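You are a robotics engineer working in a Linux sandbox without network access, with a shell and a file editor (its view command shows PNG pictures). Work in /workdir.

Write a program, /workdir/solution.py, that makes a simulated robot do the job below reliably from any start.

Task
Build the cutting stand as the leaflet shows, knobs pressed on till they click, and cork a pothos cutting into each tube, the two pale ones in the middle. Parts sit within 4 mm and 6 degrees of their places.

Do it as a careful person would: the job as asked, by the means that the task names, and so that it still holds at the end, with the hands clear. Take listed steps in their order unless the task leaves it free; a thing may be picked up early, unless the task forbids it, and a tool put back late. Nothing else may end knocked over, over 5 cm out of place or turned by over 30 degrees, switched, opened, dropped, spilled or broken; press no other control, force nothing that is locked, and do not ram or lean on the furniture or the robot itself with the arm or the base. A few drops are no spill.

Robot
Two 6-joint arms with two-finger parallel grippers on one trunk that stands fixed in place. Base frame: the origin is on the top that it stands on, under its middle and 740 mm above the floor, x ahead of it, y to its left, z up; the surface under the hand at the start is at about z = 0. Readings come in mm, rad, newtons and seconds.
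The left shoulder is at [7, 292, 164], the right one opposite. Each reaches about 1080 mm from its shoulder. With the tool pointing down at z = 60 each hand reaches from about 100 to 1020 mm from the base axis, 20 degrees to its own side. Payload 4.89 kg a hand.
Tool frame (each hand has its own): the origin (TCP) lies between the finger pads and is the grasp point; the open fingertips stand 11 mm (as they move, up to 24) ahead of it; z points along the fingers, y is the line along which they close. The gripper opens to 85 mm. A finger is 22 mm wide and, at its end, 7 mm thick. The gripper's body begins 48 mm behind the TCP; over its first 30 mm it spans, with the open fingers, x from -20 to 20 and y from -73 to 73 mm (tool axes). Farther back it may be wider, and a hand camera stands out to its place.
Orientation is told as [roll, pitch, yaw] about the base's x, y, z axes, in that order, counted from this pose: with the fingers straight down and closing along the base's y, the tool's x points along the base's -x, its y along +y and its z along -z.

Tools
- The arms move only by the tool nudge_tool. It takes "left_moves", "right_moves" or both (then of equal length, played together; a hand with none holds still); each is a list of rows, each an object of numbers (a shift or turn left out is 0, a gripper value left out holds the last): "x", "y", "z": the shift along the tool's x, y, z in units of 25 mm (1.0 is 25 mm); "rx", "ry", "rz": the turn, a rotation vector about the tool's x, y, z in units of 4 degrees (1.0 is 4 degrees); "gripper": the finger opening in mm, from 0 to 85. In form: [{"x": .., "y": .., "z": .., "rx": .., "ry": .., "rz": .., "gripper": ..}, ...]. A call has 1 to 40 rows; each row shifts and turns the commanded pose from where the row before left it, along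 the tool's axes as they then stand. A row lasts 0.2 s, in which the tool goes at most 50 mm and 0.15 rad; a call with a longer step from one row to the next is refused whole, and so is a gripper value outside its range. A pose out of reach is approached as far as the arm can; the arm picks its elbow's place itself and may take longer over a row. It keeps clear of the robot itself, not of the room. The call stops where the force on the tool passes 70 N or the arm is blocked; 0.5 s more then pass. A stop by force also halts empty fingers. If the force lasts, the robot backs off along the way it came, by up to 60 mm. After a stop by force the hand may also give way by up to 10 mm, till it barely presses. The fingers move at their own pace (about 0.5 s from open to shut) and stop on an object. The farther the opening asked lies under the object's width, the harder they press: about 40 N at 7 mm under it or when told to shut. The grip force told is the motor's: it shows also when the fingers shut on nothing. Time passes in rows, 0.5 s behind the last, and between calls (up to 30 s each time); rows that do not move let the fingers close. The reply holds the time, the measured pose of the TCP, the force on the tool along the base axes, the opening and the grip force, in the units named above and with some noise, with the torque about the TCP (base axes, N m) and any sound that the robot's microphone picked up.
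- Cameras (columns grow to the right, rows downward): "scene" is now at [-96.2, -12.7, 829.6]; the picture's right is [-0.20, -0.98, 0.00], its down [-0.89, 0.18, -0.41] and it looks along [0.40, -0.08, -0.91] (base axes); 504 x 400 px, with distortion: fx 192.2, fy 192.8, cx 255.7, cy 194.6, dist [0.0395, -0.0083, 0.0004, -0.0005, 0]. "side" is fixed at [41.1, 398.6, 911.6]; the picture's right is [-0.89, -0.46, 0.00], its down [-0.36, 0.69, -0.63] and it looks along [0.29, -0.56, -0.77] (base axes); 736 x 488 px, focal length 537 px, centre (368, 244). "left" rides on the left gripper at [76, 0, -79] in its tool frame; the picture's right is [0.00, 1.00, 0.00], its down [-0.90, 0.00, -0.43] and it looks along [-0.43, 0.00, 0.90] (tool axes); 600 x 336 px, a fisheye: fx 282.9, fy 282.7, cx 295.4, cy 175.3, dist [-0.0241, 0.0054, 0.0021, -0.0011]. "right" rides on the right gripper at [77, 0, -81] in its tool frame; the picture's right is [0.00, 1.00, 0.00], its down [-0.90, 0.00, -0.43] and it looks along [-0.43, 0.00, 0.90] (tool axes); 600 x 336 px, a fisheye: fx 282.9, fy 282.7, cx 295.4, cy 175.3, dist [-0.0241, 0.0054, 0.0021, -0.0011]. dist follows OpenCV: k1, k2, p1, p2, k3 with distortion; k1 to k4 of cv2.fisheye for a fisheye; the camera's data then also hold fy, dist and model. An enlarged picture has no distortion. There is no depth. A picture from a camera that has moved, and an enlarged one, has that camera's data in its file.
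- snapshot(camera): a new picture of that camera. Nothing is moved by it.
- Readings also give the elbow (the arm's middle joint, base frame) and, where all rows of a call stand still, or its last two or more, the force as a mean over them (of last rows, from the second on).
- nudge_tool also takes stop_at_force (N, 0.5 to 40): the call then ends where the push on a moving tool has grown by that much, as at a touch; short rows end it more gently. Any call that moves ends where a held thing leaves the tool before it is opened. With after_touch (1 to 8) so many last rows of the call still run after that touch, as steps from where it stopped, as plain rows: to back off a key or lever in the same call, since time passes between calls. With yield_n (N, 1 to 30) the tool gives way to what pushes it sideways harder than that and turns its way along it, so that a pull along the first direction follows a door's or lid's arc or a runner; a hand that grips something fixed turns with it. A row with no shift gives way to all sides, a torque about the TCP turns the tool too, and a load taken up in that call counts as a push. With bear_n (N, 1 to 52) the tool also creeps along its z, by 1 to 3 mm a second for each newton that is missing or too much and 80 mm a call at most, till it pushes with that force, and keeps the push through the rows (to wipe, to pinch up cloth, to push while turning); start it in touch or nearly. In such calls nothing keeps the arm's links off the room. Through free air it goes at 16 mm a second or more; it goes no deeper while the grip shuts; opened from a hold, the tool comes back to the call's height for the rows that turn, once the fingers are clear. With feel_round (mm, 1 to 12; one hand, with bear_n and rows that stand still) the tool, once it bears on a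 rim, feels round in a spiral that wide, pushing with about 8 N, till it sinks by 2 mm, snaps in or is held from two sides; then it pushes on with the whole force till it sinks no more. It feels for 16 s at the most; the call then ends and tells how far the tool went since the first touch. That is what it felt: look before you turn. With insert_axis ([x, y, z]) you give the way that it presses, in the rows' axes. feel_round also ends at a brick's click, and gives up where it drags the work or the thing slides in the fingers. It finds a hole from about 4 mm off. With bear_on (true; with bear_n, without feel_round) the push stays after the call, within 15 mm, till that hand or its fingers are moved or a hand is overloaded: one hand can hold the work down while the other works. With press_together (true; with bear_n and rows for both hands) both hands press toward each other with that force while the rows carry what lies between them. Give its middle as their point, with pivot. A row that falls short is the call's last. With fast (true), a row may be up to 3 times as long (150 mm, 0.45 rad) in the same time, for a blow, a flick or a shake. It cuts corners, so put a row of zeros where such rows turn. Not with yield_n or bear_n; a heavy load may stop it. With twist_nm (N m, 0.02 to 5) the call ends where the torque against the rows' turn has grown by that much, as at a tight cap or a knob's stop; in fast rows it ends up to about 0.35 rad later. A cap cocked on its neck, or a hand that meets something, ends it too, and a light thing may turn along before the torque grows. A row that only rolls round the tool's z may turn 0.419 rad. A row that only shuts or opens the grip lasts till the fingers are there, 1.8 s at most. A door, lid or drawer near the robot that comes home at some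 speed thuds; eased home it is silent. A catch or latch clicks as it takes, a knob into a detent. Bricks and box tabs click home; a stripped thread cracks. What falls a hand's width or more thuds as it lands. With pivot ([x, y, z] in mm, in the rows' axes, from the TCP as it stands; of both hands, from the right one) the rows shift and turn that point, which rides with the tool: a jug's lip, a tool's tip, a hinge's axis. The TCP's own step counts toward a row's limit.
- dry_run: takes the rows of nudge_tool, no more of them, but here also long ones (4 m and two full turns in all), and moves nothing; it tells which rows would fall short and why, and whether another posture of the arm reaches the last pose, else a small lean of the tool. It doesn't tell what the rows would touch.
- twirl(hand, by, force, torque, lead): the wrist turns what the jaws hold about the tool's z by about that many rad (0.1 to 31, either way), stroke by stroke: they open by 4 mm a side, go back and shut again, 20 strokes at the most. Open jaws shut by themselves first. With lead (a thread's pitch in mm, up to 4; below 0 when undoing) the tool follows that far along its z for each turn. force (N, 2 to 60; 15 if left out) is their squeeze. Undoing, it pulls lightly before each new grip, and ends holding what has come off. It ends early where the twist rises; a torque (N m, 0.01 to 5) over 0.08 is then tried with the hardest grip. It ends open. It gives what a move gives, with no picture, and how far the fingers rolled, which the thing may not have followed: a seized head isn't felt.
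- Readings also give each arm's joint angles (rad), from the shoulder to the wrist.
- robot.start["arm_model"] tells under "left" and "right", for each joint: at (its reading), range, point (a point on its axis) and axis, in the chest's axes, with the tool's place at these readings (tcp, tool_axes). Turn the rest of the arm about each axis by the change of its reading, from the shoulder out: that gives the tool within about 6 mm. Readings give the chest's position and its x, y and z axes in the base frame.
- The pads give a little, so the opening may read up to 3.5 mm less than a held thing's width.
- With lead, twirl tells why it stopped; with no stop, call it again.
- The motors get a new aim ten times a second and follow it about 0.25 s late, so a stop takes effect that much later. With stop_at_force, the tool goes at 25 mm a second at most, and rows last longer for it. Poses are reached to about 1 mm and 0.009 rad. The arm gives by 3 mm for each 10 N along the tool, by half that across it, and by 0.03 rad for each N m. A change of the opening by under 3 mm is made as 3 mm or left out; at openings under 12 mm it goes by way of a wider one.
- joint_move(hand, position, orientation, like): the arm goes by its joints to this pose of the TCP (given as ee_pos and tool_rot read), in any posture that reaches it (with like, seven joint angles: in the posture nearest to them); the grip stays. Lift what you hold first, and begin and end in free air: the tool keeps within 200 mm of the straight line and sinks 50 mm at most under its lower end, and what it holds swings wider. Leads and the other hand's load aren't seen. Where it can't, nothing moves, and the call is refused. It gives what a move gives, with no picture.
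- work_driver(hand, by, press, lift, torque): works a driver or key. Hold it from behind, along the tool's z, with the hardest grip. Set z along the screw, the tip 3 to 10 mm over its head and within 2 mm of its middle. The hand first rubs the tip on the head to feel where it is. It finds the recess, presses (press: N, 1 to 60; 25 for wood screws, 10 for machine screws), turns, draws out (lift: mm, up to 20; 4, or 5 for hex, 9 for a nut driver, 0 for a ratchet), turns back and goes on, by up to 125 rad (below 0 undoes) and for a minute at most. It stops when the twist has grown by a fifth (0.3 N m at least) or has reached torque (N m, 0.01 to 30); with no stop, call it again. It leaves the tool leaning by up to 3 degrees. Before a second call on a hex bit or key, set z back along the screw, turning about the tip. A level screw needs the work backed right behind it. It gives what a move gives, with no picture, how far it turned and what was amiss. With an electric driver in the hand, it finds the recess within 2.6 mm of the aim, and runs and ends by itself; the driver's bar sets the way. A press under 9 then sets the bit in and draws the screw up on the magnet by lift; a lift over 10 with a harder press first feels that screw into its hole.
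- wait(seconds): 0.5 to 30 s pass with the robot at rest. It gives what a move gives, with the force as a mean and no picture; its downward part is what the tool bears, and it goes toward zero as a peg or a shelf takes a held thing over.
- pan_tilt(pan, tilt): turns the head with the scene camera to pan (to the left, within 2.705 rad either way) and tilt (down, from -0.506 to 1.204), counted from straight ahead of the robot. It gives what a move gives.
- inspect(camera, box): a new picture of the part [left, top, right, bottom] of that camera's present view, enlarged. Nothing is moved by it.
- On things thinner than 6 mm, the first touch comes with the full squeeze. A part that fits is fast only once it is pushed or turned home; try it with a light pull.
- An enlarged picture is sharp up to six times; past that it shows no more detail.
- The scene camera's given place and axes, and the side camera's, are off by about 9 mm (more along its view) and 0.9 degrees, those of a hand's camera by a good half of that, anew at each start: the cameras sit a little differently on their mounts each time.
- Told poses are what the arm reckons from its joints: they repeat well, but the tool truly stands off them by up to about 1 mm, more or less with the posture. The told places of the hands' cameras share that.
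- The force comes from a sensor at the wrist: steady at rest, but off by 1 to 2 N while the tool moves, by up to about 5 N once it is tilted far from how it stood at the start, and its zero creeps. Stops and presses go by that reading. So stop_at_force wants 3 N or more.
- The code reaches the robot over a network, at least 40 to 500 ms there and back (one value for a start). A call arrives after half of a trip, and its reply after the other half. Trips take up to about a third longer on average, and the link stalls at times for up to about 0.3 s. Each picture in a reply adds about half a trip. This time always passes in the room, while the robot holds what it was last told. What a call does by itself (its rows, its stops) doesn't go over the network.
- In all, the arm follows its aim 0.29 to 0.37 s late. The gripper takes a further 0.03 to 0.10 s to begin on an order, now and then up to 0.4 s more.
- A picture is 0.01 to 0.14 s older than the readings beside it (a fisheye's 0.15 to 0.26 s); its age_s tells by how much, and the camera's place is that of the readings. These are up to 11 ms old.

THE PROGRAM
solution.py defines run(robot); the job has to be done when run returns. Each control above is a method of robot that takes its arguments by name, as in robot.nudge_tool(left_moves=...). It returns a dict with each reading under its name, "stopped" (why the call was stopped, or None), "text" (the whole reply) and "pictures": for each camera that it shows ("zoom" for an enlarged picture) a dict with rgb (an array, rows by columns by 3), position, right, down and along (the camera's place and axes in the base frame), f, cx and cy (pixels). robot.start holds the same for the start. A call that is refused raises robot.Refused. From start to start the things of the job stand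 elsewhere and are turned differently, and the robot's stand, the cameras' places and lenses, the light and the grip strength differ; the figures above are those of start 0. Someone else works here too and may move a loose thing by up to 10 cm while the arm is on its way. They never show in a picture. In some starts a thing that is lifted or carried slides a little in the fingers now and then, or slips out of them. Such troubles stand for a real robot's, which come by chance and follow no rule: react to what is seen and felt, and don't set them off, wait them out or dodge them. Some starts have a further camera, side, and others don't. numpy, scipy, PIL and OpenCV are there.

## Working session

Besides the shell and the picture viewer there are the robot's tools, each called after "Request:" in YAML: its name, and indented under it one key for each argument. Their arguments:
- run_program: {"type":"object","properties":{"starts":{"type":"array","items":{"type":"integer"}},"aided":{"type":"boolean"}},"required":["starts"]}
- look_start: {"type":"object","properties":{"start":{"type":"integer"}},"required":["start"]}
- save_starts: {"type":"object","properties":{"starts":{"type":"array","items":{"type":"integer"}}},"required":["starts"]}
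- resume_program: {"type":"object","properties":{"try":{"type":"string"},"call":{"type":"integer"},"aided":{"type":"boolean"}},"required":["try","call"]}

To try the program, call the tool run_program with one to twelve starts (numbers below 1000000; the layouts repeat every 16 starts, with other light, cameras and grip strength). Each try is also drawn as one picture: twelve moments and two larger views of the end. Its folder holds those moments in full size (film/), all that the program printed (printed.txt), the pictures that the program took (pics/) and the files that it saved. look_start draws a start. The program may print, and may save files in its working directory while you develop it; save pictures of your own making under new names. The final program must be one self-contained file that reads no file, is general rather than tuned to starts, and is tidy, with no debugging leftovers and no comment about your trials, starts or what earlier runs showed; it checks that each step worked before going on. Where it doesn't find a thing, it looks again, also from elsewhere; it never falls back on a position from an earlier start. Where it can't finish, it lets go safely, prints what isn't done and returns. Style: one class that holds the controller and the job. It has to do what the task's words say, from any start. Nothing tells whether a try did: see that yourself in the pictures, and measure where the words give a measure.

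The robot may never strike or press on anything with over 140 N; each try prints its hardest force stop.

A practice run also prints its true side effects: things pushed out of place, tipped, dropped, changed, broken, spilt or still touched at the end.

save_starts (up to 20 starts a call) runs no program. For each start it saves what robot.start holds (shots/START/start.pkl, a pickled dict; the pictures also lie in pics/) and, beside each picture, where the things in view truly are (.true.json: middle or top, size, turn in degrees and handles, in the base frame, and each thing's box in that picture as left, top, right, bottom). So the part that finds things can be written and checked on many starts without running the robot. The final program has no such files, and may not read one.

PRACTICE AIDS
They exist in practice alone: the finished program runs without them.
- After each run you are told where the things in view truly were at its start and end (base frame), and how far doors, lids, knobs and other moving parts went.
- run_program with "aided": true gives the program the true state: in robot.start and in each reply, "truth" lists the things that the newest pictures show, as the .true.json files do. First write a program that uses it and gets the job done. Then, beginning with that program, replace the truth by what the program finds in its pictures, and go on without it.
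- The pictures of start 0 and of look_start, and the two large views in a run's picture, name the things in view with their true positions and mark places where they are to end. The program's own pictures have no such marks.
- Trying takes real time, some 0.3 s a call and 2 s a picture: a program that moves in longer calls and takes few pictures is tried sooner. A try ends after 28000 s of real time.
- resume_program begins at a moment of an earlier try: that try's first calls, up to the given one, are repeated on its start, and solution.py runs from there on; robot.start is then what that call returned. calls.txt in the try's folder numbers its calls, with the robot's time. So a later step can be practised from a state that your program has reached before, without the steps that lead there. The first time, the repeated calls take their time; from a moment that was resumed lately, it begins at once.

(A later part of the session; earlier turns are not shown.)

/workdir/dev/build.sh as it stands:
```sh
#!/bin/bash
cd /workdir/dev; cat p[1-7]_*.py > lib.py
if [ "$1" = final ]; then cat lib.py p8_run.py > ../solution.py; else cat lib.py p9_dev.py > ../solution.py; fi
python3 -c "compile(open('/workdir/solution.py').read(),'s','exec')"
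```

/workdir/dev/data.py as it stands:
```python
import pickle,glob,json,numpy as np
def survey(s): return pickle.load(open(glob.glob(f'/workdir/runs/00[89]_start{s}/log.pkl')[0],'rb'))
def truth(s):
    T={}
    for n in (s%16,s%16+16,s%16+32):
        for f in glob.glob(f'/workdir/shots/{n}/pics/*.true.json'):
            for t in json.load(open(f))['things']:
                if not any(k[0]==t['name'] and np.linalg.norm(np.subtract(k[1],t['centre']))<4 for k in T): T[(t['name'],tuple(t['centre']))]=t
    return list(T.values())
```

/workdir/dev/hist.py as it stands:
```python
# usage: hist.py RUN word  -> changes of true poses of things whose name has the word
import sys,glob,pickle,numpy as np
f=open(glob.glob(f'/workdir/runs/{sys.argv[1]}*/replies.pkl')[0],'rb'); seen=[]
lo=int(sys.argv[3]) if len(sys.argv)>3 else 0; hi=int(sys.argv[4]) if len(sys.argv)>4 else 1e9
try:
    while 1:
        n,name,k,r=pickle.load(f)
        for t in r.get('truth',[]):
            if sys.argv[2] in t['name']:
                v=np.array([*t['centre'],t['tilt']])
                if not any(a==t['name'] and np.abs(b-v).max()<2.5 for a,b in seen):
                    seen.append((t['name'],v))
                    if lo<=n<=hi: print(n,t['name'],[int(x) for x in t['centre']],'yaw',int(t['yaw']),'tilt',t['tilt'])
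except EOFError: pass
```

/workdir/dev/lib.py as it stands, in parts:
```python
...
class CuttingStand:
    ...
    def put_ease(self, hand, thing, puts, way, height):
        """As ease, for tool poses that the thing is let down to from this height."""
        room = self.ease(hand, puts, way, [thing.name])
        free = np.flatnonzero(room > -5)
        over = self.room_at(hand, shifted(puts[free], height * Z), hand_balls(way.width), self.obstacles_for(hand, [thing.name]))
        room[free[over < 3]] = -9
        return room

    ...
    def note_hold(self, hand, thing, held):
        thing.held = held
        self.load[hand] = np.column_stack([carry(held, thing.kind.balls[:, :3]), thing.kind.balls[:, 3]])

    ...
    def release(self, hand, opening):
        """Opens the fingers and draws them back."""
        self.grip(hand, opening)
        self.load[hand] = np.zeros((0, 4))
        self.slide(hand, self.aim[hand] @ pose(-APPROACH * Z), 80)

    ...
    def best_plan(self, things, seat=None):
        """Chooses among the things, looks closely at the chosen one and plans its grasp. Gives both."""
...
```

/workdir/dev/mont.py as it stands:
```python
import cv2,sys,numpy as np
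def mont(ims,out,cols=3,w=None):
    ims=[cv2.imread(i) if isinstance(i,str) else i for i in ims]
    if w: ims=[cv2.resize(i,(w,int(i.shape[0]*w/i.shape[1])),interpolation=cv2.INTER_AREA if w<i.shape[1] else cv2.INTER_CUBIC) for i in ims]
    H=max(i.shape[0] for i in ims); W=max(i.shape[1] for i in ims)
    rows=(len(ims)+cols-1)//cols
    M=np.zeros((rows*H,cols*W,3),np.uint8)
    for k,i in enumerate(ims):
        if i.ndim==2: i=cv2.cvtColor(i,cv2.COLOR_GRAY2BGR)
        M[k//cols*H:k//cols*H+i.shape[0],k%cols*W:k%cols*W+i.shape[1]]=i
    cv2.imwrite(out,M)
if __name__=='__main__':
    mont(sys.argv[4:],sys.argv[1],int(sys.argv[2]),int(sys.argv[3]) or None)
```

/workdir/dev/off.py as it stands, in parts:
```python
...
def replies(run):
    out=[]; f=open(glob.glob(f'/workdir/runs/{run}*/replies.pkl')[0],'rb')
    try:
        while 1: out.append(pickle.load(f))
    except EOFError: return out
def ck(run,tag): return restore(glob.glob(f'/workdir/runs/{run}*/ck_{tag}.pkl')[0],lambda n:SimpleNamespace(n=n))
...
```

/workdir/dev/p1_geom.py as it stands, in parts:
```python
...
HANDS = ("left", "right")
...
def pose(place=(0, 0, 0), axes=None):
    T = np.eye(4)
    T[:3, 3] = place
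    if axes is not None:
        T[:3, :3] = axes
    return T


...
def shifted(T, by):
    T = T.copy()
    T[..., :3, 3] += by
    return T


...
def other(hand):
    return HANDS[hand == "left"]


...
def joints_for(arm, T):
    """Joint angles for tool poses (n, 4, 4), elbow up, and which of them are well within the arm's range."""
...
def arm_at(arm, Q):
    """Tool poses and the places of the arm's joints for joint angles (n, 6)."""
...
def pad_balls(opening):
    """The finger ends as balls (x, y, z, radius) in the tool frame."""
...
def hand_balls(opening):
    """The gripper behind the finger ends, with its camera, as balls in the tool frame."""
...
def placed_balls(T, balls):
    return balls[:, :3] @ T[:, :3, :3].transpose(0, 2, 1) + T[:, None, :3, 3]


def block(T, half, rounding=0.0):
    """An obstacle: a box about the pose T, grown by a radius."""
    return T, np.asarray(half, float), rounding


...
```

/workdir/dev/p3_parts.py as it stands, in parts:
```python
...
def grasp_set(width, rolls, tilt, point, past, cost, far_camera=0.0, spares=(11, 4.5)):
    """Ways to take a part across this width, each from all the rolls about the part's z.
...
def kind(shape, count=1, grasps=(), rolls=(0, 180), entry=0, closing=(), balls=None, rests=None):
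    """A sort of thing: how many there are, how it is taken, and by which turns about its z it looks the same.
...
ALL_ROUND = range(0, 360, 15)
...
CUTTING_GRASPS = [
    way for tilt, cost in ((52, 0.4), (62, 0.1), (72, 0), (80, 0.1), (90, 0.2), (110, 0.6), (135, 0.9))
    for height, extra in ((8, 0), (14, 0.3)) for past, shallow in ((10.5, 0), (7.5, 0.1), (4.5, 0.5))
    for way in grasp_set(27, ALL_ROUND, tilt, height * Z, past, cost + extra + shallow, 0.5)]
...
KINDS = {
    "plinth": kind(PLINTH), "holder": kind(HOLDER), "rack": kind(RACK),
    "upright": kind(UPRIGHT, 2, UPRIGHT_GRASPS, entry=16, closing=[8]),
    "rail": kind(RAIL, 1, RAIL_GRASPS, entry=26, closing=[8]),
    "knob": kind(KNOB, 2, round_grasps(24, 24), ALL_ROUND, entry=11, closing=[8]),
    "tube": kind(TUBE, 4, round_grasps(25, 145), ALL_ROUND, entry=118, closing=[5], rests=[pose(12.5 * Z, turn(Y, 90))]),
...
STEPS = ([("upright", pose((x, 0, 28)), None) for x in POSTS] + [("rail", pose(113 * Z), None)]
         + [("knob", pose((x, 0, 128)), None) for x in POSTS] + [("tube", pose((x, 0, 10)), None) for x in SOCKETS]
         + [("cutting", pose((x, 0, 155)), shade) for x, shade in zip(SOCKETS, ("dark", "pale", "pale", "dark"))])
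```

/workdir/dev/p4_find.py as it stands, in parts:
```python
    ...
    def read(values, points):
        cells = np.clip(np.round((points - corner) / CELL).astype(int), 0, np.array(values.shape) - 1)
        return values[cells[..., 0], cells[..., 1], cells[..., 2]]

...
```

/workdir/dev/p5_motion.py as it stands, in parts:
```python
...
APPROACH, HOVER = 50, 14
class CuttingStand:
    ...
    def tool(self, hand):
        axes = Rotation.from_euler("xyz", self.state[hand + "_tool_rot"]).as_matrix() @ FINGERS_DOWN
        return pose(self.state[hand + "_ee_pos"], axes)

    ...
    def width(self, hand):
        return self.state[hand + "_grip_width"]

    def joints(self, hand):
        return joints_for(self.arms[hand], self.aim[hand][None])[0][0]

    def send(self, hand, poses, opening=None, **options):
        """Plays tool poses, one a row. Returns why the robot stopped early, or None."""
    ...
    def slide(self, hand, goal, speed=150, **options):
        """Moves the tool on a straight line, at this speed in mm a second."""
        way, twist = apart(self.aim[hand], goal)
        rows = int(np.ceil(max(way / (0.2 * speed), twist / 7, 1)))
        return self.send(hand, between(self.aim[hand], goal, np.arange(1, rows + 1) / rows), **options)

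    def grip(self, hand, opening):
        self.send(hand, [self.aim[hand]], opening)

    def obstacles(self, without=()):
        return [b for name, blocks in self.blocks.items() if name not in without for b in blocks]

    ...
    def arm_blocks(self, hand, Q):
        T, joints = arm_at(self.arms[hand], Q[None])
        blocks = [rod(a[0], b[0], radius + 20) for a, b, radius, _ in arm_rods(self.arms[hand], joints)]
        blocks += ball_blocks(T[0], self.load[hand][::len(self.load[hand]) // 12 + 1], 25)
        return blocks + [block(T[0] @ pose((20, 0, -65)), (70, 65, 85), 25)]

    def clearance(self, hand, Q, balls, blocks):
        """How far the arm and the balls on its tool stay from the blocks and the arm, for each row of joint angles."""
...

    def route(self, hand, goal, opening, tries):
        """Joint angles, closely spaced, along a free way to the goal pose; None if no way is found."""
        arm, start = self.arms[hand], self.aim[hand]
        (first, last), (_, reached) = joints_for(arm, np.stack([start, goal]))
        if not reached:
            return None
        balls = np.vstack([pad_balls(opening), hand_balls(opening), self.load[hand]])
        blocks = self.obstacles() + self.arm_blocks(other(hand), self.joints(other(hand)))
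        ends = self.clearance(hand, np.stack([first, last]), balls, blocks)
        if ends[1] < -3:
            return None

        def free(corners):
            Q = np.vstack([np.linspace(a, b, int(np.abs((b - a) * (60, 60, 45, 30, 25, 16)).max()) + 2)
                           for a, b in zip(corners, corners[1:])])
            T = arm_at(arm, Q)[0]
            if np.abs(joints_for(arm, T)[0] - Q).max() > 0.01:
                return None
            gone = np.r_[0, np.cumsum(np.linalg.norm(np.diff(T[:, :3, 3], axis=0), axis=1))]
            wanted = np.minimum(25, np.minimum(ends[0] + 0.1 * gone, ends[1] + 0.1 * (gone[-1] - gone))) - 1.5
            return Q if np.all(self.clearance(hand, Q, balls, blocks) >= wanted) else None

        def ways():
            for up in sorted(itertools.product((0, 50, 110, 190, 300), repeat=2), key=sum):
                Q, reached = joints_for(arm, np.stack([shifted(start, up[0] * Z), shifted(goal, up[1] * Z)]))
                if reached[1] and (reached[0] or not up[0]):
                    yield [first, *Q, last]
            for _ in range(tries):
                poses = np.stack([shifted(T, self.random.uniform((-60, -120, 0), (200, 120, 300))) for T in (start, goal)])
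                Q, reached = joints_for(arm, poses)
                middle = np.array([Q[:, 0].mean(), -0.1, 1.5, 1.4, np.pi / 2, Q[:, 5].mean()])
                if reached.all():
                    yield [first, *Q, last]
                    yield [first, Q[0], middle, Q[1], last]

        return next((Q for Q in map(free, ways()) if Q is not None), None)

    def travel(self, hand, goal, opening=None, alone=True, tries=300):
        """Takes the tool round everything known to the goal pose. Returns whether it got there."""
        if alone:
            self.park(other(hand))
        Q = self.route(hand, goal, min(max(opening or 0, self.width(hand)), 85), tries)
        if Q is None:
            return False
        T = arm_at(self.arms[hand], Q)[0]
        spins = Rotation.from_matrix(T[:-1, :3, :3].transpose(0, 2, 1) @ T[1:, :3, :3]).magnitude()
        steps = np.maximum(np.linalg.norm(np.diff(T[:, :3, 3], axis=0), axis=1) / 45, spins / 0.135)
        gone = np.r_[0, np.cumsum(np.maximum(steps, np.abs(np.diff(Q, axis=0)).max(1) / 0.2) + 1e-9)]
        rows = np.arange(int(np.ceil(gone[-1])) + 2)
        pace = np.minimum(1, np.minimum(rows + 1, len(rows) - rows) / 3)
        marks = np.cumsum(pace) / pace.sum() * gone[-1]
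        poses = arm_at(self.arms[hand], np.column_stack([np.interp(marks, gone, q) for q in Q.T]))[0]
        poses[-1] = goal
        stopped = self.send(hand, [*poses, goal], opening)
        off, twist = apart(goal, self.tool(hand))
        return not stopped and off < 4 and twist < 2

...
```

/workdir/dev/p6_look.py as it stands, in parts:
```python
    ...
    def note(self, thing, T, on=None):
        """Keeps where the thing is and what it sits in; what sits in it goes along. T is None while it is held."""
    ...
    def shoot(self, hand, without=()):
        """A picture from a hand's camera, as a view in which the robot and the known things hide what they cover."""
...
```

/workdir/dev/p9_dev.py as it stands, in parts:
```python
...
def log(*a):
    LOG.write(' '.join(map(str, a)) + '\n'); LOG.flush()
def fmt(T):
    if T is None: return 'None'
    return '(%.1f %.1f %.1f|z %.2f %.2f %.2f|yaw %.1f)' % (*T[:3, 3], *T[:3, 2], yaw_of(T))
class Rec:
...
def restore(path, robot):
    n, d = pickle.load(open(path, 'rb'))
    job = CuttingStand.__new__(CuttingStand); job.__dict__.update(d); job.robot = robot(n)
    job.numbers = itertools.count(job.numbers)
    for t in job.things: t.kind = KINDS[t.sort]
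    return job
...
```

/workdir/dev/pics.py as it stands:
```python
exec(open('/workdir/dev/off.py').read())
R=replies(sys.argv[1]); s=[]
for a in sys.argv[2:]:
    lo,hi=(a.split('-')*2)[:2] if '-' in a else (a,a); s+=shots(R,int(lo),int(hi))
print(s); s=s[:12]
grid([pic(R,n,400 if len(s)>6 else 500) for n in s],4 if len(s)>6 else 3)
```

```bash
cd /workdir; sed -n '/STEP 12/,$p' runs/023_start4/log.txt | grep -n -E 'pick|set down|HOLD' | cut -c1-200; cat > /tmp/a.py <<'E'
exec(open('/workdir/dev/off.py').read())
import re
R=replies('023_start4'); job=ck('023_start4','s11')
L=[l for l in open(glob.glob('runs/023_start4/log.txt')[0]) if 'HOLD0 cutting 14' in l]
thing=[t for t in job.things if t.name=='cutting 14'][0]; job.note(thing,None)
for l in L[2:5]:
    n=int(l.split()[3]); held=np.eye(4); held[:3]=np.array(eval(l[l.index('['):])).reshape(3,4)
    job.state=[e for e in R if e[0]==n+1][0][3]; job.aim={h:job.tool(h) for h in HANDS}
    hand='left'; job.note_hold(hand,thing,held)
    way=CUTTING_GRASPS[0]; seat=STEPS[12][1]
    puts=job.plinth.T@seat@thing.kind.rolls@np.linalg.inv(held)
    room=job.put_ease(hand,thing,puts,way,102); print(n,fmt(job.tool(hand)),job.joints(hand).round(2),room.round(1))
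    best = np.argmax(room - 0.3 * np.abs(joints_for(job.arms[hand], puts)[0] - job.joints(hand)).sum(1) ** 0.5)
    g=shifted(puts[best],102*Z); print(fmt(g),joints_for(job.arms[hand],g[None]))
    balls = np.vstack([pad_balls(24), hand_balls(24), job.load[hand]])
    blocks = job.obstacles() + job.arm_blocks(other(hand), job.joints(other(hand)))
    print(job.clearance(hand,joints_for(job.arms[hand],np.stack([job.aim[hand],g]))[0],balls,blocks))
    t=time.time(); Q=job.route(hand,g,24,300); print(None if Q is None else len(Q),time.time()-t)
print(job.arms['left'].limits)
E
python3 /tmp/a.py
```

```text
5:  pick cutting 14 right w 27 49 tilt 110 (354.9 -284.5 37.8|z 0.01 0.52 -0.85|yaw -57.0) score -1.49 [-17. -52.   3.]
12:  HOLD0 cutting 14 585 [-0.3294, 0.0883, -0.94, 7.6794, -0.2588, -0.9659, -0.0, -0.0, -0.908, 0.2433, 0.3411, 17.8971]
15:  set down cutting 14 (420.0 -410.0 17.0|z 0.70 -0.70 0.12|yaw 135.0)
17:  pick cutting 14 right w 27 36.0 tilt 72 (429.4 -417.7 33.4|z -0.32 -0.01 -0.95|yaw 128.1) score 0.9 [0. 0. 0.]
24:  HOLD0 cutting 14 607 [0.3034, -0.0813, -0.9494, 7.998, -0.2588, -0.9659, -0.0, 0.0, -0.917, 0.2457, -0.3141, 21.102]
25:  HOLD cutting 14 611 [0.3034, -0.0813, -0.9494, 7.998, -0.2588, -0.9659, -0.0, 0.0, -0.917, 0.2457, -0.3141, 21.102]
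28:  HOLD cutting 14 618 [0.2705, -0.082, -0.9592, 8.3447, -0.2585, -0.966, 0.0097, -0.6114, -0.9273, 0.2454, -0.2825, 19.068]
35:  HOLD cutting 14 635 [0.2654, -0.0816, -0.9607, 8.3068, -0.2585, -0.966, 0.0106, -0.5752, -0.9288, 0.2455, -0.2775, 19.4487]
44:  set down cutting 14 (360.0 -410.0 17.0|z 0.70 -0.70 0.12|yaw 135.0)
46:  pick cutting 14 left w 27 49 tilt 80 (372.4 -418.7 31.4|z -0.24 -0.12 -0.96|yaw 130.0) score 2.13 [0. 0. 0.]
56:  pick cutting 14 left w 27 49 tilt 90 (364.8 -422.9 31.2|z 0.26 0.10 -0.96|yaw -48.0) score 1.91 [0. 0. 0.]
63:  HOLD0 cutting 14 686 [-0.0027, -0.0007, 1.0, -14.5326, -0.2588, 0.9659, 0.0, -0.0, -0.9659, -0.2588, -0.0028, 15.954]
67:  set down cutting 14 (360.0 -410.0 17.0|z 0.70 -0.70 0.12|yaw 135.0)
69:  pick cutting 14 left w 27 49 tilt 80 (374.6 -417.6 31.8|z -0.23 -0.13 -0.96|yaw 131.9) score 2.23 [0. 0. 0.]
76:  HOLD0 cutting 14 706 [0.1678, -0.0449, -0.9848, 14.4996, -0.2588, -0.9659, 0.0, 0.0, -0.9512, 0.2549, -0.1737, 18.6222]
79:  set down cutting 14 (360.0 -440.0 17.0|z -0.70 -0.70 0.12|yaw 45.0)
81:  pick cutting 14 left w 27 49 tilt 72 (352.2 -453.5 32.6|z 0.34 0.01 -0.94|yaw 52.1) score 2.79 [0. 0. 0.]
88:  HOLD0 cutting 14 725 [0.2995, 0.0803, -0.9507, 13.3887, 0.2588, -0.9659, -0.0, 0.0, -0.9183, -0.2461, -0.3101, 23.4457]
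91:  set down cutting 14 (390.0 -410.0 17.0|z -0.99 0.00 0.12|yaw -0.0)
93:  pick cutting 14 left w 27 49 tilt 72 (374.8 -406.4 28.0|z 0.21 -0.01 -0.98|yaw -2.9) score 3.57 [0. 0. 0.]
100:  HOLD0 cutting 14 744 [0.3092, -0.0, -0.951, 12.9325, -0.0, -1.0, -0.0, 0.0, -0.951, 0.0, -0.3092, 17.4485]
104:  set down cutting 14 (390.0 -410.0 17.0|z -0.99 0.00 0.12|yaw -0.0)
106:  pick cutting 14 left w 27 49 tilt 72 (373.4 -411.1 28.7|z 0.21 -0.01 -0.98|yaw -1.8) score 3.53 [0. 0. 0.]
113:  HOLD0 cutting 14 764 [0.3124, -0.0, -0.9499, 14.0756, -0.0, -1.0, 0.0, -0.0, -0.9499, 0.0, -0.3124, 17.8916]
114:  HOLD cutting 14 768 [0.3124, -0.0, -0.9499, 14.0756, -0.0, -1.0, 0.0, -0.0, -0.9499, 0.0, -0.3124, 17.8916]
117:  HOLD cutting 14 775 [0.3106, -0.0028, -0.9506, 13.6949, 0.0, -1.0, 0.0029, 0.0388, -0.9506, -0.0009, -0.3106, 17.4086]
686 (365.2 -423.5 90.9|z 0.26 0.10 -0.96|yaw -47.8) [ 1.15  1.23  0.3   1.54  1.85 -2.81] [-9.  -9.  -9.  -9.  -9.  -9.  -9.  -9.  -9.  -9.  -9.  -9.  -9.  -9.
 -9.  -9.  -9.  -9.  -9.  -9.  -9.  -9.  -9.   1.1]
(353.0 165.9 271.6|z -0.06 -1.00 -0.00|yaw -93.3) (array([[-0.41048679, -0.12547551,  2.27192715,  0.5818422 ,  0.46763375,
         0.00552266]]), array([ True]))
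[37.03901929 13.49969779]
None 1.2475605010986328
706 (375.3 -418.1 91.3|z -0.23 -0.13 -0.96|yaw 132.1) [0.99 1.14 0.46 1.58 1.3  0.16] [ 1.3  1.6 -9.  -9.  -9.  -9.  -9.  -9.  -9.  -9.  -9.  -9.  -9.  -9.
 -9.  -9.  -9.  -9.  -9.  -9.  -9.  -9.  -9.  -9. ]
(353.0 165.8 274.5|z -0.06 -0.98 -0.17|yaw 86.7) (array([[-0.39828553, -0.28007704,  2.27991231,  0.81040104,  0.48549959,
        -2.80077687]]), array([ True]))
[35.69151718 13.5073601 ]
None 1.1484639644622803
725 (352.6 -453.7 92.0|z 0.35 0.00 -0.94|yaw 52.3) [ 1.19  1.21  0.38  1.73  1.9  -1.1 ] [ 1.7 -9.  -9.  -9.  -9.   1.9  1.  -9.  -9.  -9.  -9.  -9.  -9.  -9.
 -9.  -9.  -9.  -9.  -9.  -9.   1.5  1.5  1.7  1.8]
(333.9 151.1 277.0|z 0.95 -0.05 -0.31|yaw 176.7) (array([[ 0.8574034 , -0.08949373,  2.64136538,  3.68474605,  2.32147863,
         0.30916511]]), array([ True]))
[22.74909871 13.50021585]
None 1.9003264904022217
[[-2.96706  2.96706]
 [-1.65806  1.95477]
 [ 0.03491  2.86234]
 [-1.15192  4.76475]
 [-2.96706  2.96706]
 [-3.05433  3.05433]]
```

```bash
cd /workdir; grep -h seated runs/023_start*/log.txt
cat > dev/script.py <<'E'
job=restore('/workdir/runs/023_start4/ck_clear.pkl', lambda n: Rec(robot,n))
KINDS['cutting'].grasps=[w for w in grasp_set(27, ALL_ROUND, 72, 8*Z, 10.5, 0, 0.5)]
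for name,last in (('cutting 12',22.5),('cutting 13',22),('cutting 11',21.5)):
    thing=[t for t in job.things if t.name==name][0]
    thing,plan=job.best_plan([thing]); hand=plan.hand
    log('TEST',name,thing.shade,fmt(plan.take))
    job.travel(hand, plan.take@pose(-APPROACH*Z), 49); job.slide(hand,plan.take,25,stop_at_force=5)
    job.grip(hand,31)
    for w in np.arange(24,last-0.1,-0.5):
        job.grip(hand,27.5); job.grip(hand,w); a=(job.width(hand),job.state[hand+'_finger_force'])
        o=[]
        for k in range(2):
            job.send(hand,[job.aim[hand]]*2); o.append((job.width(hand),job.state[hand+'_finger_force']))
        log('  W',w,a,o)
    job.shoot(hand)
    job.release(hand,49)
E
./dev/build.sh 2>&1 | tail -1 || (cd dev; ./build.sh)
```

```text
  seated upright 8 0.86 [ 0.1 -0.4 -0.   0.1  0.   0. ]
  seated upright 9 0.8 [ 0.4  0.3 -0.3 -0.4  0.2  0.8]
  seated rail 19 0.93 [-0.1 -0.1  0.3 -0.1 -0.   0.1]
  seated cutting 12 0.2 [-0.1  0.3 -0.3 -0.1 -0.3 -0. ]
  seated cutting 11 0.35 [-0.7 -0.5 -1.1 -0.2  0.1  0. ]
  seated cutting 14 0.18 [ 0.  -0.1  0.  -0.3  0.2 -0. ]
  seated upright 9 0.74 [ 0.1  0.3  0.3 -0.2 -0.1  0.3]
  seated upright 8 0.93 [ 0.5  0.2  0.2 -0.1 -0.1  0.3]
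  seated rail 7 0.93 [-0.3 -0.   0.2  0.1  0.4 -0. ]
  seated cutting 14 0.19 [-0.2  0.   0.3 -0.1 -0.2 -0. ]
  seated cutting 28 0.57 [ 0.2  0.3  0.2 -0.  -0.2 -0. ]
  seated cutting 32 0.01 [-2.  -0.4 -0.5  0.1 -0.5  0. ]
```

Request:
resume_program:
  try: "023_start4"
  call: 77
  aided: true

```text
start 4: the program ran to its end; ended at 262 s after 37 calls; force stops 0; side effects: none; picture: runs/024_start4/film.png
truly, at the start (base frame, mm): stand plinth middle [346.0, 52.0, 14.0], turned -94.0 degrees; wooden upright middle [457.0, 191.0, 9.0], turned 96.0 degrees; wooden upright middle [471.0, -41.0, 9.0], turned -92.0 degrees; tube rail middle [229.0, 9.0, 8.0], turned -89.0 degrees; glass tube middle [266.0, 348.0, 79.0], turned 88.0 degrees; glass tube middle [322.0, 347.0, 79.0], turned 88.0 degrees; glass tube middle [378.0, 345.0, 79.0], turned 88.0 degrees; glass tube middle [434.0, 343.0, 79.0], turned 88.0 degrees; dark pothos cutting middle [153.0, -123.0, 14.0], turned -133.0 degrees; pale pothos cutting middle [114.0, 23.0, 33.0], turned 48.0 degrees; pale pothos cutting middle [626.0, -215.0, 12.0], turned -6.0 degrees; dark pothos cutting middle [357.0, -277.0, 21.0], turned -151.0 degrees; brass knob middle [91.0, 25.0, 12.0], turned 49.0 degrees; brass knob middle [88.0, 195.0, 12.0], turned 147.0 degrees; cutting holder middle [353.0, -242.0, 51.0], turned -90.0 degrees; tube holder middle [350.0, 346.0, 21.0], turned -92.0 degrees
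truly, at the end (base frame, mm): stand plinth middle [346.0, 52.0, 14.0], turned -94.0 degrees; wooden upright middle [457.0, 191.0, 9.0], turned 96.0 degrees; wooden upright middle [471.0, -41.0, 9.0], turned -92.0 degrees; tube rail middle [229.0, 9.0, 8.0], turned -89.0 degrees; glass tube middle [266.0, 348.0, 79.0], turned 88.0 degrees; glass tube middle [322.0, 347.0, 79.0], turned 88.0 degrees; glass tube middle [378.0, 345.0, 79.0], turned 88.0 degrees; glass tube middle [434.0, 343.0, 79.0], turned 88.0 degrees; dark pothos cutting middle [153.0, -123.0, 14.0], turned -133.0 degrees; pale pothos cutting middle [474.0, -406.0, 12.0], turned 130.0 degrees; pale pothos cutting middle [626.0, -215.0, 12.0], turned -6.0 degrees; dark pothos cutting middle [357.0, -277.0, 21.0], turned -151.0 degrees; brass knob middle [92.0, 25.0, 12.0], turned 48.0 degrees; brass knob middle [88.0, 195.0, 12.0], turned 147.0 degrees; cutting holder middle [353.0, -242.0, 51.0], turned -90.0 degrees
Traceback (most recent call last):
  File "solution.py", line 1718, in run
    exec(compile(open('/workdir/dev/script.py').read(), 'script', 'exec'), env)
    ~~~~^^^^^^^^^^^^^^^^^^^^^^^^^^^^^^^^^^^^^^^^^^^^^^^^^^^^^^^^^^^^^^^^^^^^^^^
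  File "script", line 5, in <module>
AttributeError: 'NoneType' object has no attribute 'hand'
```

```bash
cd /workdir; grep -v '^   #' runs/024_start4/log.txt | head -20; grep -c . runs/024_start4/log.txt;  grep '^   #' runs/024_start4/log.txt | cut -c1-150 | head -20
```

```text
  examine cutting 12 (156.7 -127.0 12.9|z -0.64 0.76 0.09|yaw -49.7) 0.86 [1.  0.7]
  discover knob []
TEST cutting 12 dark (149.6 -118.6 26.6|z 0.15 -0.17 -0.97|yaw -50.0)
  W 24.0 (25.4, 2.9) [(24.6, 1.3), (24.6, 1.3)]
  W 23.5 (24.6, 3.8) [(24.2, 2.0), (24.2, 1.8)]
  W 23.0 (24.2, 3.5) [(23.8, 2.6), (23.8, 2.7)]
  W 22.5 (23.8, 3.4) [(23.8, 2.8), (23.8, 2.9)]
  examine cutting 13 (478.6 -410.2 12.8|z -0.76 -0.64 0.09|yaw 45.8) 0.87 [4.4 5.4]
  discover knob []
Traceback (most recent call last):
  File "solution.py", line 1718, in run
    exec(compile(open('/workdir/dev/script.py').read(), 'script', 'exec'), env)
    ~~~~^^^^^^^^^^^^^^^^^^^^^^^^^^^^^^^^^^^^^^^^^^^^^^^^^^^^^^^^^^^^^^^^^^^^^^^
  File "script", line 5, in <module>
AttributeError: 'NoneType' object has no attribute 'hand'

real 46
27
   #87 l 11 {'stop_at_force': 5} [149.0, -117.8, 25.6] F [0.7, -0.9, 0.6] w 49.1 0.1 
   #88 l 1 {} [148.9, -118.1, 26.8] F [0.5, -0.3, 0.2] w 31.2 0.1 
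   #89 l 1 {} [148.9, -118.1, 26.7] F [0.6, -0.4, 0.2] w 27.3 0.0 
   #90 l 1 {} [148.9, -118.1, 26.8] F [0.6, -0.3, 0.5] w 25.4 2.9 
   #93 l 1 {} [148.8, -118.1, 26.3] F [0.4, 0.0, 0.2] w 28.1 0.1 
   #94 l 1 {} [148.8, -118.1, 26.5] F [0.6, 0.0, 0.6] w 24.6 3.8 
   #97 l 1 {} [148.8, -118.1, 26.5] F [0.6, -0.1, 0.0] w 27.7 0.1 
   #98 l 1 {} [148.8, -118.0, 26.7] F [0.5, -0.1, 0.7] w 24.2 3.5 
   #101 l 1 {} [148.8, -118.0, 26.6] F [0.7, -0.1, 0.4] w 27.3 0.1 
   #102 l 1 {} [148.8, -118.0, 26.8] F [0.6, 0.1, 0.8] w 23.8 3.4 
   #106 l 1 {} [148.8, -118.0, 25.7] F [0.5, -0.8, -0.2] w 49.1 0.0 
```

```bash
cd /workdir; sed -i "s/^KINDS\['cutting'\].grasps=.*/KINDS['cutting'].grasps=[w for t in (72,80,90) for p in (10.5,7.5) for w in grasp_set(27, ALL_ROUND, t, 8*Z, p, 0, 0.5)]/; s/('cutting 12',22.5),('cutting 13',22),('cutting 11',21.5)/('cutting 12',22),('cutting 13',21.5),('cutting 11',21)/; s/np.arange(24,/np.arange(23,/" dev/script.py; cat dev/script.py | head -4
```

```text
job=restore('/workdir/runs/023_start4/ck_clear.pkl', lambda n: Rec(robot,n))
KINDS['cutting'].grasps=[w for t in (72,80,90) for p in (10.5,7.5) for w in grasp_set(27, ALL_ROUND, t, 8*Z, p, 0, 0.5)]
for name,last in (('cutting 12',22),('cutting 13',21.5),('cutting 11',21)):
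    thing=[t for t in job.things if t.name==name][0]
```

Request:
resume_program:
  try: "023_start4"
  call: 77

```text
start 4: the program ran to its end; ended at 345 s after 87 calls; force stops 0; side effects: cs cutting1 broken; picture: runs/025_start4/film.png
truly, at the start (base frame, mm): stand plinth middle [346.0, 52.0, 14.0], turned -94.0 degrees; wooden upright middle [457.0, 191.0, 9.0], turned 96.0 degrees; wooden upright middle [471.0, -41.0, 9.0], turned -92.0 degrees; tube rail middle [229.0, 9.0, 8.0], turned -89.0 degrees; glass tube middle [266.0, 348.0, 79.0], turned 88.0 degrees; glass tube middle [322.0, 347.0, 79.0], turned 88.0 degrees; glass tube middle [378.0, 345.0, 79.0], turned 88.0 degrees; glass tube middle [434.0, 343.0, 79.0], turned 88.0 degrees; dark pothos cutting middle [153.0, -123.0, 14.0], turned -133.0 degrees; pale pothos cutting middle [114.0, 23.0, 33.0], turned 48.0 degrees; pale pothos cutting middle [626.0, -215.0, 12.0], turned -6.0 degrees; dark pothos cutting middle [357.0, -277.0, 21.0], turned -151.0 degrees; brass knob middle [91.0, 25.0, 12.0], turned 49.0 degrees; brass knob middle [88.0, 195.0, 12.0], turned 147.0 degrees; cutting holder middle [353.0, -242.0, 51.0], turned -90.0 degrees; tube holder middle [350.0, 346.0, 21.0], turned -92.0 degrees
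truly, at the end (base frame, mm): stand plinth middle [346.0, 52.0, 14.0], turned -94.0 degrees; wooden upright middle [457.0, 191.0, 9.0], turned 96.0 degrees; wooden upright middle [471.0, -41.0, 9.0], turned -92.0 degrees; tube rail middle [229.0, 9.0, 8.0], turned -89.0 degrees; glass tube middle [266.0, 348.0, 79.0], turned 88.0 degrees; glass tube middle [322.0, 347.0, 79.0], turned 88.0 degrees; glass tube middle [378.0, 345.0, 79.0], turned 88.0 degrees; glass tube middle [434.0, 343.0, 79.0], turned 88.0 degrees; dark pothos cutting middle [152.0, -123.0, 14.0], turned -134.0 degrees; pale pothos cutting middle [474.0, -407.0, 11.0], turned 133.0 degrees; pale pothos cutting middle [627.0, -215.0, 12.0], turned -5.0 degrees; dark pothos cutting middle [357.0, -277.0, 21.0], turned -151.0 degrees; brass knob middle [92.0, 25.0, 12.0], turned 48.0 degrees; brass knob middle [88.0, 195.0, 12.0], turned 147.0 degrees; cutting holder middle [353.0, -242.0, 51.0], turned -90.0 degrees; cutting stand leaflet middle [609.0, 108.0, 133.0], turned -91.0 degrees
```

```bash
cd /workdir; grep -v '^   #' runs/025_start4/log.txt | head -40; grep 'left the' runs/025_start4/log.txt | cut -c1-150
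```

```text
  examine cutting 12 (156.8 -126.9 12.8|z -0.64 0.76 0.08|yaw -49.7) 0.86 [1.2 0.7]
  discover knob []
TEST cutting 12 dark (150.9 -119.9 26.8|z 0.06 -0.07 -1.00|yaw -50.1)
  W 23.0 (24.6, 2.9) [(24.2, 2.0), (24.2, 1.5)]
  W 22.5 (24.2, 3.3) [(23.8, 2.9), (23.8, 2.7)]
  W 22.0 (23.8, 3.6) [(23.8, 3.1), (23.8, 2.7)]
  examine cutting 13 (478.7 -410.1 13.5|z -0.76 -0.64 0.11|yaw 44.9) 0.84 [3.7 5. ]
  discover knob []
TEST cutting 13 pale (469.1 -412.7 30.2|z 0.21 -0.15 -0.96|yaw 42.6)
  W 23.0 (24.2, 2.2) [(24.2, 2.4), (24.2, 2.0)]
  W 22.5 (23.8, 2.7) [(23.8, 2.7), (23.8, 1.8)]
  W 22.0 (23.8, 2.6) [(23.8, 2.7), (23.8, 2.8)]
  W 21.5 (25.4, 0.1) [(21.8, 1.7), (21.4, 1.2)]
  examine cutting 11 (620.8 -215.3 12.8|z 0.12 0.99 0.11|yaw -96.7) 0.9 [0.9 0.2]
  discover knob []
TEST cutting 11 pale (621.9 -206.6 27.0|z -0.01 -0.06 -1.00|yaw -96.8)
  W 23.0 (24.6, 2.3) [(23.8, 1.7), (23.8, 1.3)]
  W 22.5 (23.0, 2.6) [(23.0, 2.0), (23.0, 1.9)]
  W 22.0 (23.0, 2.8) [(22.6, 2.3), (22.6, 2.6)]
  W 21.5 (22.6, 3.5) [(22.6, 2.6), (22.6, 2.2)]
  W 21.0 (22.6, 3.7) [(22.6, 2.9), (22.6, 2.8)]
real 118
   #127 l 2 {} [469.8, -412.3, 30.7] F [0.5, -0.8, -0.5] w 21.8 1.7 stopped in row 1 (left hand): the held thing left the tool; the commanded pose is 
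   #144 r 2 {} [622.4, -204.7, 27.7] F [0.2, 0.1, 1.0] w 23.8 1.7 stopped in row 2 (right hand): the held thing left the tool; the commanded pose is n
```

```bash
cd /workdir; cat dev/ed.py; cat dev/build.sh
cp -r dev/p[1-9]_*.py dev/old/ 
cat > /tmp/e.py <<'E'
exec(open('/workdir/dev/ed.py').read())
f='/workdir/dev/p5_motion.py'
s=open(f).read()
a=s.index('    def route(self'); b=s.index('    def travel(self')
s=s[:a]+'''    def route(self, hand, goal, opening, tries):
        """Joint angles, closely spaced, along a free way to the goal pose; None if no way is found.

        Away from its ends, the way keeps more and more clear of all that is known, and high over what isn't.
        """
        arm, ends = self.arms[hand], np.stack([self.aim[hand], goal])
        (first, last), (_, reached) = joints_for(arm, ends)
        balls = np.vstack([pad_balls(opening), hand_balls(opening), self.load[hand]])
        blocks = self.obstacles() + self.arm_blocks(other(hand), self.joints(other(hand)))
        rooms, heights = self.clearance(hand, np.stack([first, last]), balls, blocks), lowest(ends, balls)

        def free_part(a, b):
            Q = np.linspace(a, b, int(joint_span(a, b)) + 2)
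            T = arm_at(arm, Q)[0]
            off = np.linalg.norm(T[:, None, :3, 3] - ends[:, :3, 3], axis=2)
            free = self.clearance(hand, Q, balls, blocks) >= np.minimum(25, (rooms + 0.1 * off).min(1)) - 1.5
            free &= lowest(T, balls) >= np.minimum(140, (heights + 0.25 * off).min(1) - 15)
            free &= np.abs(joints_for(arm, T)[0] - Q).max(1) < 0.01
            return Q[:np.argmin([*free, False])]

        def waypoints():
            for up in (60, 130, 240):
                yield from joints_for(arm, shifted(ends, up * Z))[0]
            for k in range(tries):
                Q, fine = joints_for(arm, shifted(ends, self.random.uniform((-200, -200, 0), (200, 200, 300))))
                high = self.random.uniform((-0.6, -0.4, 0.9, 0.8, 1.2, -2), (1.2, 0.5, 2.0, 2.2, 1.9, 2))
                yield Q[k % 2] if fine[k % 2] and k % 4 < 2 else first + (high - first) * self.random.uniform(0.4, 1, 6)

        return connect(first, last, free_part, waypoints()) if reached and rooms[1] > -3 else None

'''+s[b:]
open(f,'w').write(s)
f='/workdir/dev/p1_geom.py'
s=open(f).read()
s=s.replace('''def block(T, half''','''def lowest(T, balls):
    return (placed_balls(T, balls)[..., 2] - balls[:, 3]).min(1)


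def block(T, half''')
s+='''

def joint_span(a, b):
    """How far sets of joint angles are apart, in steps that move the hand by some 15 mm."""
    return np.linalg.norm((np.asarray(b) - a) * (55, 55, 40, 25, 22, 14), axis=-1)


def connect(first, last, free_part, waypoints):
    """A way between two sets of joint angles: a tree grows from each towards the waypoints, till the two meet.

    free_part(a, b) gives the straight way from a to b as far as it is free. None is given if the trees don't meet.
    """
    def open_between(a, b):
        way = free_part(a, b)
        return len(way) > 0 and np.allclose(way[-1], b)

    def nearest(tree, target):
        return [tree[k] for k in np.argsort(joint_span([branch[-1] for branch in tree], target))]

    def shortened(corners):
        kept = corners[:1]
        while len(corners) > 1:
            corners = corners[next((k for k in range(len(corners) - 1, 1, -1) if open_between(corners[0], corners[k])), 1):]
            kept.append(corners[0])
        return kept

    trees, corners = ([[first]], [[last]]), [first, last] if open_between(first, last) else None
    for target, side in ((target, side) for target in waypoints for side in (0, 1)):
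        if corners:
            break
        branch = nearest(trees[side], target)[0]
        way = free_part(branch[-1], target)
        if len(way) > 3:
            branch = [*branch, way[-1 if np.allclose(way[-1], target) else -3]]
            trees[side].append(branch)
            met = next((b for b in nearest(trees[1 - side], branch[-1])[:2] if open_between(branch[-1], b[-1])), None)
            corners = met and (branch + met[::-1])[::1 - 2 * side]
    for _ in range(2 * (len(corners or ()) > 2)):
        corners = shortened([q for a, b in zip(corners, corners[1:]) for q in np.linspace(a, b, 4)[:-1]] + corners[-1:])[::-1]
    return corners and np.vstack([np.linspace(a, b, int(joint_span(a, b)) + 2) for a, b in zip(corners, corners[1:])])
'''
open(f,'w').write(s)
E
python3 /tmp/e.py; ./dev/build.sh
cat > /tmp/a.py <<'E'
exec(open('/workdir/dev/off.py').read())
import re
R=replies('023_start4'); job=ck('023_start4','s11')
L=[l for l in open(glob.glob('runs/023_start4/log.txt')[0]) if 'HOLD0 cutting 14' in l]
thing=[t for t in job.things if t.name=='cutting 14'][0]; job.note(thing,None)
for l in L[1:7]:
    n=int(l.split()[3]); held=np.eye(4); held[:3]=np.array(eval(l[l.index('['):])).reshape(3,4)
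    job.state=[e for e in R if e[0]==n+1][0][3]; job.aim={h:job.tool(h) for h in HANDS}
    hand='left' if n>620 else 'right'; job.load={h:np.zeros((0,4)) for h in HANDS}; job.note_hold(hand,thing,held)
    way=CUTTING_GRASPS[0]; seat=STEPS[12][1]
    puts=job.plinth.T@seat@thing.kind.rolls@np.linalg.inv(held)
    room=job.put_ease(hand,thing,puts,way,102)
    best = np.argmax(room - 0.3 * np.abs(joints_for(job.arms[hand], puts)[0] - job.joints(hand)).sum(1) ** 0.5)
    g=shifted(puts[best],102*Z)
    for k in range(3):
        t=time.time(); Q=job.route(hand,g,24,150); T=None if Q is None else arm_at(job.arms[hand],Q)[0]
        print(n,None if Q is None else (len(Q),round(joint_span(Q[0],Q[-1])),T[:,2,3].max().round(),T[:,2,2].max().round(2)),round(time.time()-t,2))
E
python3 /tmp/a.py
```

```text
def sub(f,*pairs):
    f='/workdir/dev/'+f; s=open(f).read()
    for a,b in pairs:
        assert a in s,(f,a)
        s=s.replace(a,b)
    open(f,'w').write(s)
def between(f,a,b,new):
    f='/workdir/dev/'+f; s=open(f).read(); i=s.index(a); j=s.index(b,i) if b else len(s)
    open(f,'w').write(s[:i]+new+s[j:])
#!/bin/bash
cd /workdir/dev; cat p[1-7]_*.py > lib.py
if [ "$1" = final ]; then cat lib.py p8_run.py > ../solution.py; else cat lib.py p9_dev.py > ../solution.py; fi
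python3 -c "compile(open('/workdir/solution.py').read(),'s','exec')"
607 (105, 86, np.float64(421.0), np.float64(-0.31)) 0.73
607 (108, 86, np.float64(372.0), np.float64(-0.31)) 0.68
607 (103, 86, np.float64(352.0), np.float64(-0.31)) 0.83
686 None 5.25
686 None 5.38
686 None 4.94
706 (145, 140, np.float64(292.0), np.float64(-0.17)) 3.07
706 (149, 140, np.float64(284.0), np.float64(-0.17)) 1.73
706 (144, 140, np.float64(296.0), np.float64(-0.17)) 0.95
725 None 4.54
725 None 4.46
725 (155, 128, np.float64(353.0), np.float64(-0.31)) 5.01
744 None 4.35
744 (138, 116, np.float64(298.0), np.float64(-0.31)) 3.53
744 None 4.26
764 None 4.57
764 None 4.62
764 (144, 118, np.float64(386.0), np.float64(-0.31)) 1.94
```

```bash
cd /workdir; cat > /tmp/a.py <<'E'
exec(open('/workdir/dev/off.py').read())
R=replies('023_start4'); job=ck('023_start4','s11')
L=[l for l in open(glob.glob('runs/023_start4/log.txt')[0]) if 'HOLD0 cutting 14' in l]
thing=[t for t in job.things if t.name=='cutting 14'][0]; job.note(thing,None)
for l in [L[2],L[5]]:
    n=int(l.split()[3]); held=np.eye(4); held[:3]=np.array(eval(l[l.index('['):])).reshape(3,4)
    job.state=[e for e in R if e[0]==n+1][0][3]; job.aim={h:job.tool(h) for h in HANDS}
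    hand='left' if n>620 else 'right'; job.load={h:np.zeros((0,4)) for h in HANDS}; job.note_hold(hand,thing,held)
    way=CUTTING_GRASPS[0]; seat=STEPS[12][1]
    puts=job.plinth.T@seat@thing.kind.rolls@np.linalg.inv(held)
    room=job.put_ease(hand,thing,puts,way,102)
    best = np.argmax(room - 0.3 * np.abs(joints_for(job.arms[hand], puts)[0] - job.joints(hand)).sum(1) ** 0.5)
    g=shifted(puts[best],102*Z); arm=job.arms[hand]
    ends=np.stack([job.aim[hand],g]); Q=joints_for(arm,ends)[0]; print(Q.round(2))
    balls = np.vstack([pad_balls(24), hand_balls(24), job.load[hand]])
    job.blocks['other']=job.arm_blocks(other(hand), job.joints(other(hand)))
    for q in Q:
        print({k:round(job.clearance(hand,q[None],balls,b)[0]) for k,b in job.blocks.items() if job.clearance(hand,q[None],balls,b)[0]<job.clearance(hand,q[None],balls,[])[0]}, job.clearance(hand,q[None],balls,[]))
    del job.blocks['other']
    old=connect
    def connect(first,last,fp,wp):
        for w in list(wp)[:14]: print('   ',w.round(1),[ (len(fp(e,w)),int(joint_span(e,w))+2) for e in (first,last)])
    job.route(hand,g,24,150)
E
python3 /tmp/a.py
```

```text
[[ 1.15  1.23  0.3   1.54  1.85 -2.81]
 [-0.41 -0.13  2.27  0.58  0.47  0.01]]
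{'trunk': 38, 'top': 58, 'walls': 69, 'cutting 11': 57, 'cutting 12': 37} [74.95219154]
{'tube 3': 118, 'tube 4': 54, 'tube 5': 13, 'upright 9': 59, 'cutting 11': 101, 'rail 19': 40, 'knob 22': 48} [126.29178554]
    [ 1.1  1.3  0.   1.3  1.9 -2.8] [(15, 15), (67, 158)]
    [-0.4 -0.2  2.2  0.4  0.5  0. ] [(13, 151), (9, 9)]
    [ 1.1  1.2  0.   1.2  1.9 -2.8] [(8, 16), (119, 156)]
    [-0.4 -0.3  2.   0.2  0.5  0. ] [(14, 151), (17, 17)]
    [ 1.1  1.1  0.   1.1  1.9 -2.8] [(6, 19), (117, 153)]
    [-0.4 -0.3  1.7 -0.1  0.5  0. ] [(16, 149), (30, 30)]
    [ 1.   0.7  1.3  1.5  1.6 -1.2] [(8, 57), (3, 107)]
    [-0.9 -0.8  2.2 -0.1  1.   0. ] [(12, 189), (51, 52)]
    [ 1.1  0.1  1.4  1.4  1.8 -1.8] [(11, 80), (105, 105)]
    [1.  0.5 0.8 1.4 1.8 1.1] [(12, 74), (98, 112)]
    [ 0.4  0.6  0.8  1.6  1.5 -0.9] [(11, 66), (56, 92)]
    [-0.4  0.   2.1  0.5  0.4  0. ] [(7, 141), (13, 13)]
    [ 0.8 -0.1  1.1  1.5  1.7 -0.8] [(8, 90), (90, 90)]
    [ 0.8  0.6  1.3  1.2  1.5 -2. ] [(12, 61), (37, 96)]
[[ 1.1   1.04  0.69  1.85  1.75 -2.09]
 [ 0.84 -0.07  2.64  3.71  2.31  0.3 ]]
{'trunk': 60, 'top': 57, 'cutting 11': 78, 'cutting 12': 56, 'other': 74} [82.13118455]
{'tube 5': 13, 'rail 19': 40} [43.36265276]
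    [ 1.1  1.   0.6  1.7  1.7 -2.1] [(6, 7), (12, 121)]
    [ 0.8 -0.3  2.6  3.4  2.3  0.3] [(17, 119), (15, 15)]
    [ 1.1  1.   0.4  1.5  1.7 -2.1] [(7, 17), (13, 130)]
    [ 0.8 -0.4  2.4  3.1  2.3  0.3] [(12, 119), (27, 27)]
    [ 1.1  1.1  0.   1.2  1.7 -2.1] [(8, 34), (24, 145)]
    [ 0.8 -0.5  2.2  2.8  2.3  0.3] [(9, 115), (40, 40)]
    [0.9 0.2 0.9 1.6 1.5 0.1] [(5, 60), (71, 92)]
    [ 0.8 -0.   1.9  3.1  2.2  0.3] [(11, 92), (35, 35)]
    [ 0.4  0.4  0.9  1.8  1.6 -1.8] [(7, 55), (74, 99)]
    [ 0.4  0.   1.2  1.4  1.5 -1.4] [(7, 76), (90, 90)]
    [ 1.1  0.9  0.6  1.7  1.7 -2.1] [(4, 10), (12, 118)]
    [ 1.3 -0.2  1.8  2.3  2.7  0.8] [(9, 98), (39, 57)]
    [ 0.4  0.8  1.3  1.4  1.8 -1.7] [(3, 50), (1, 102)]
    [-0.1  0.5  1.   2.2  1.5 -1.3] [(22, 79), (43, 102)]
```

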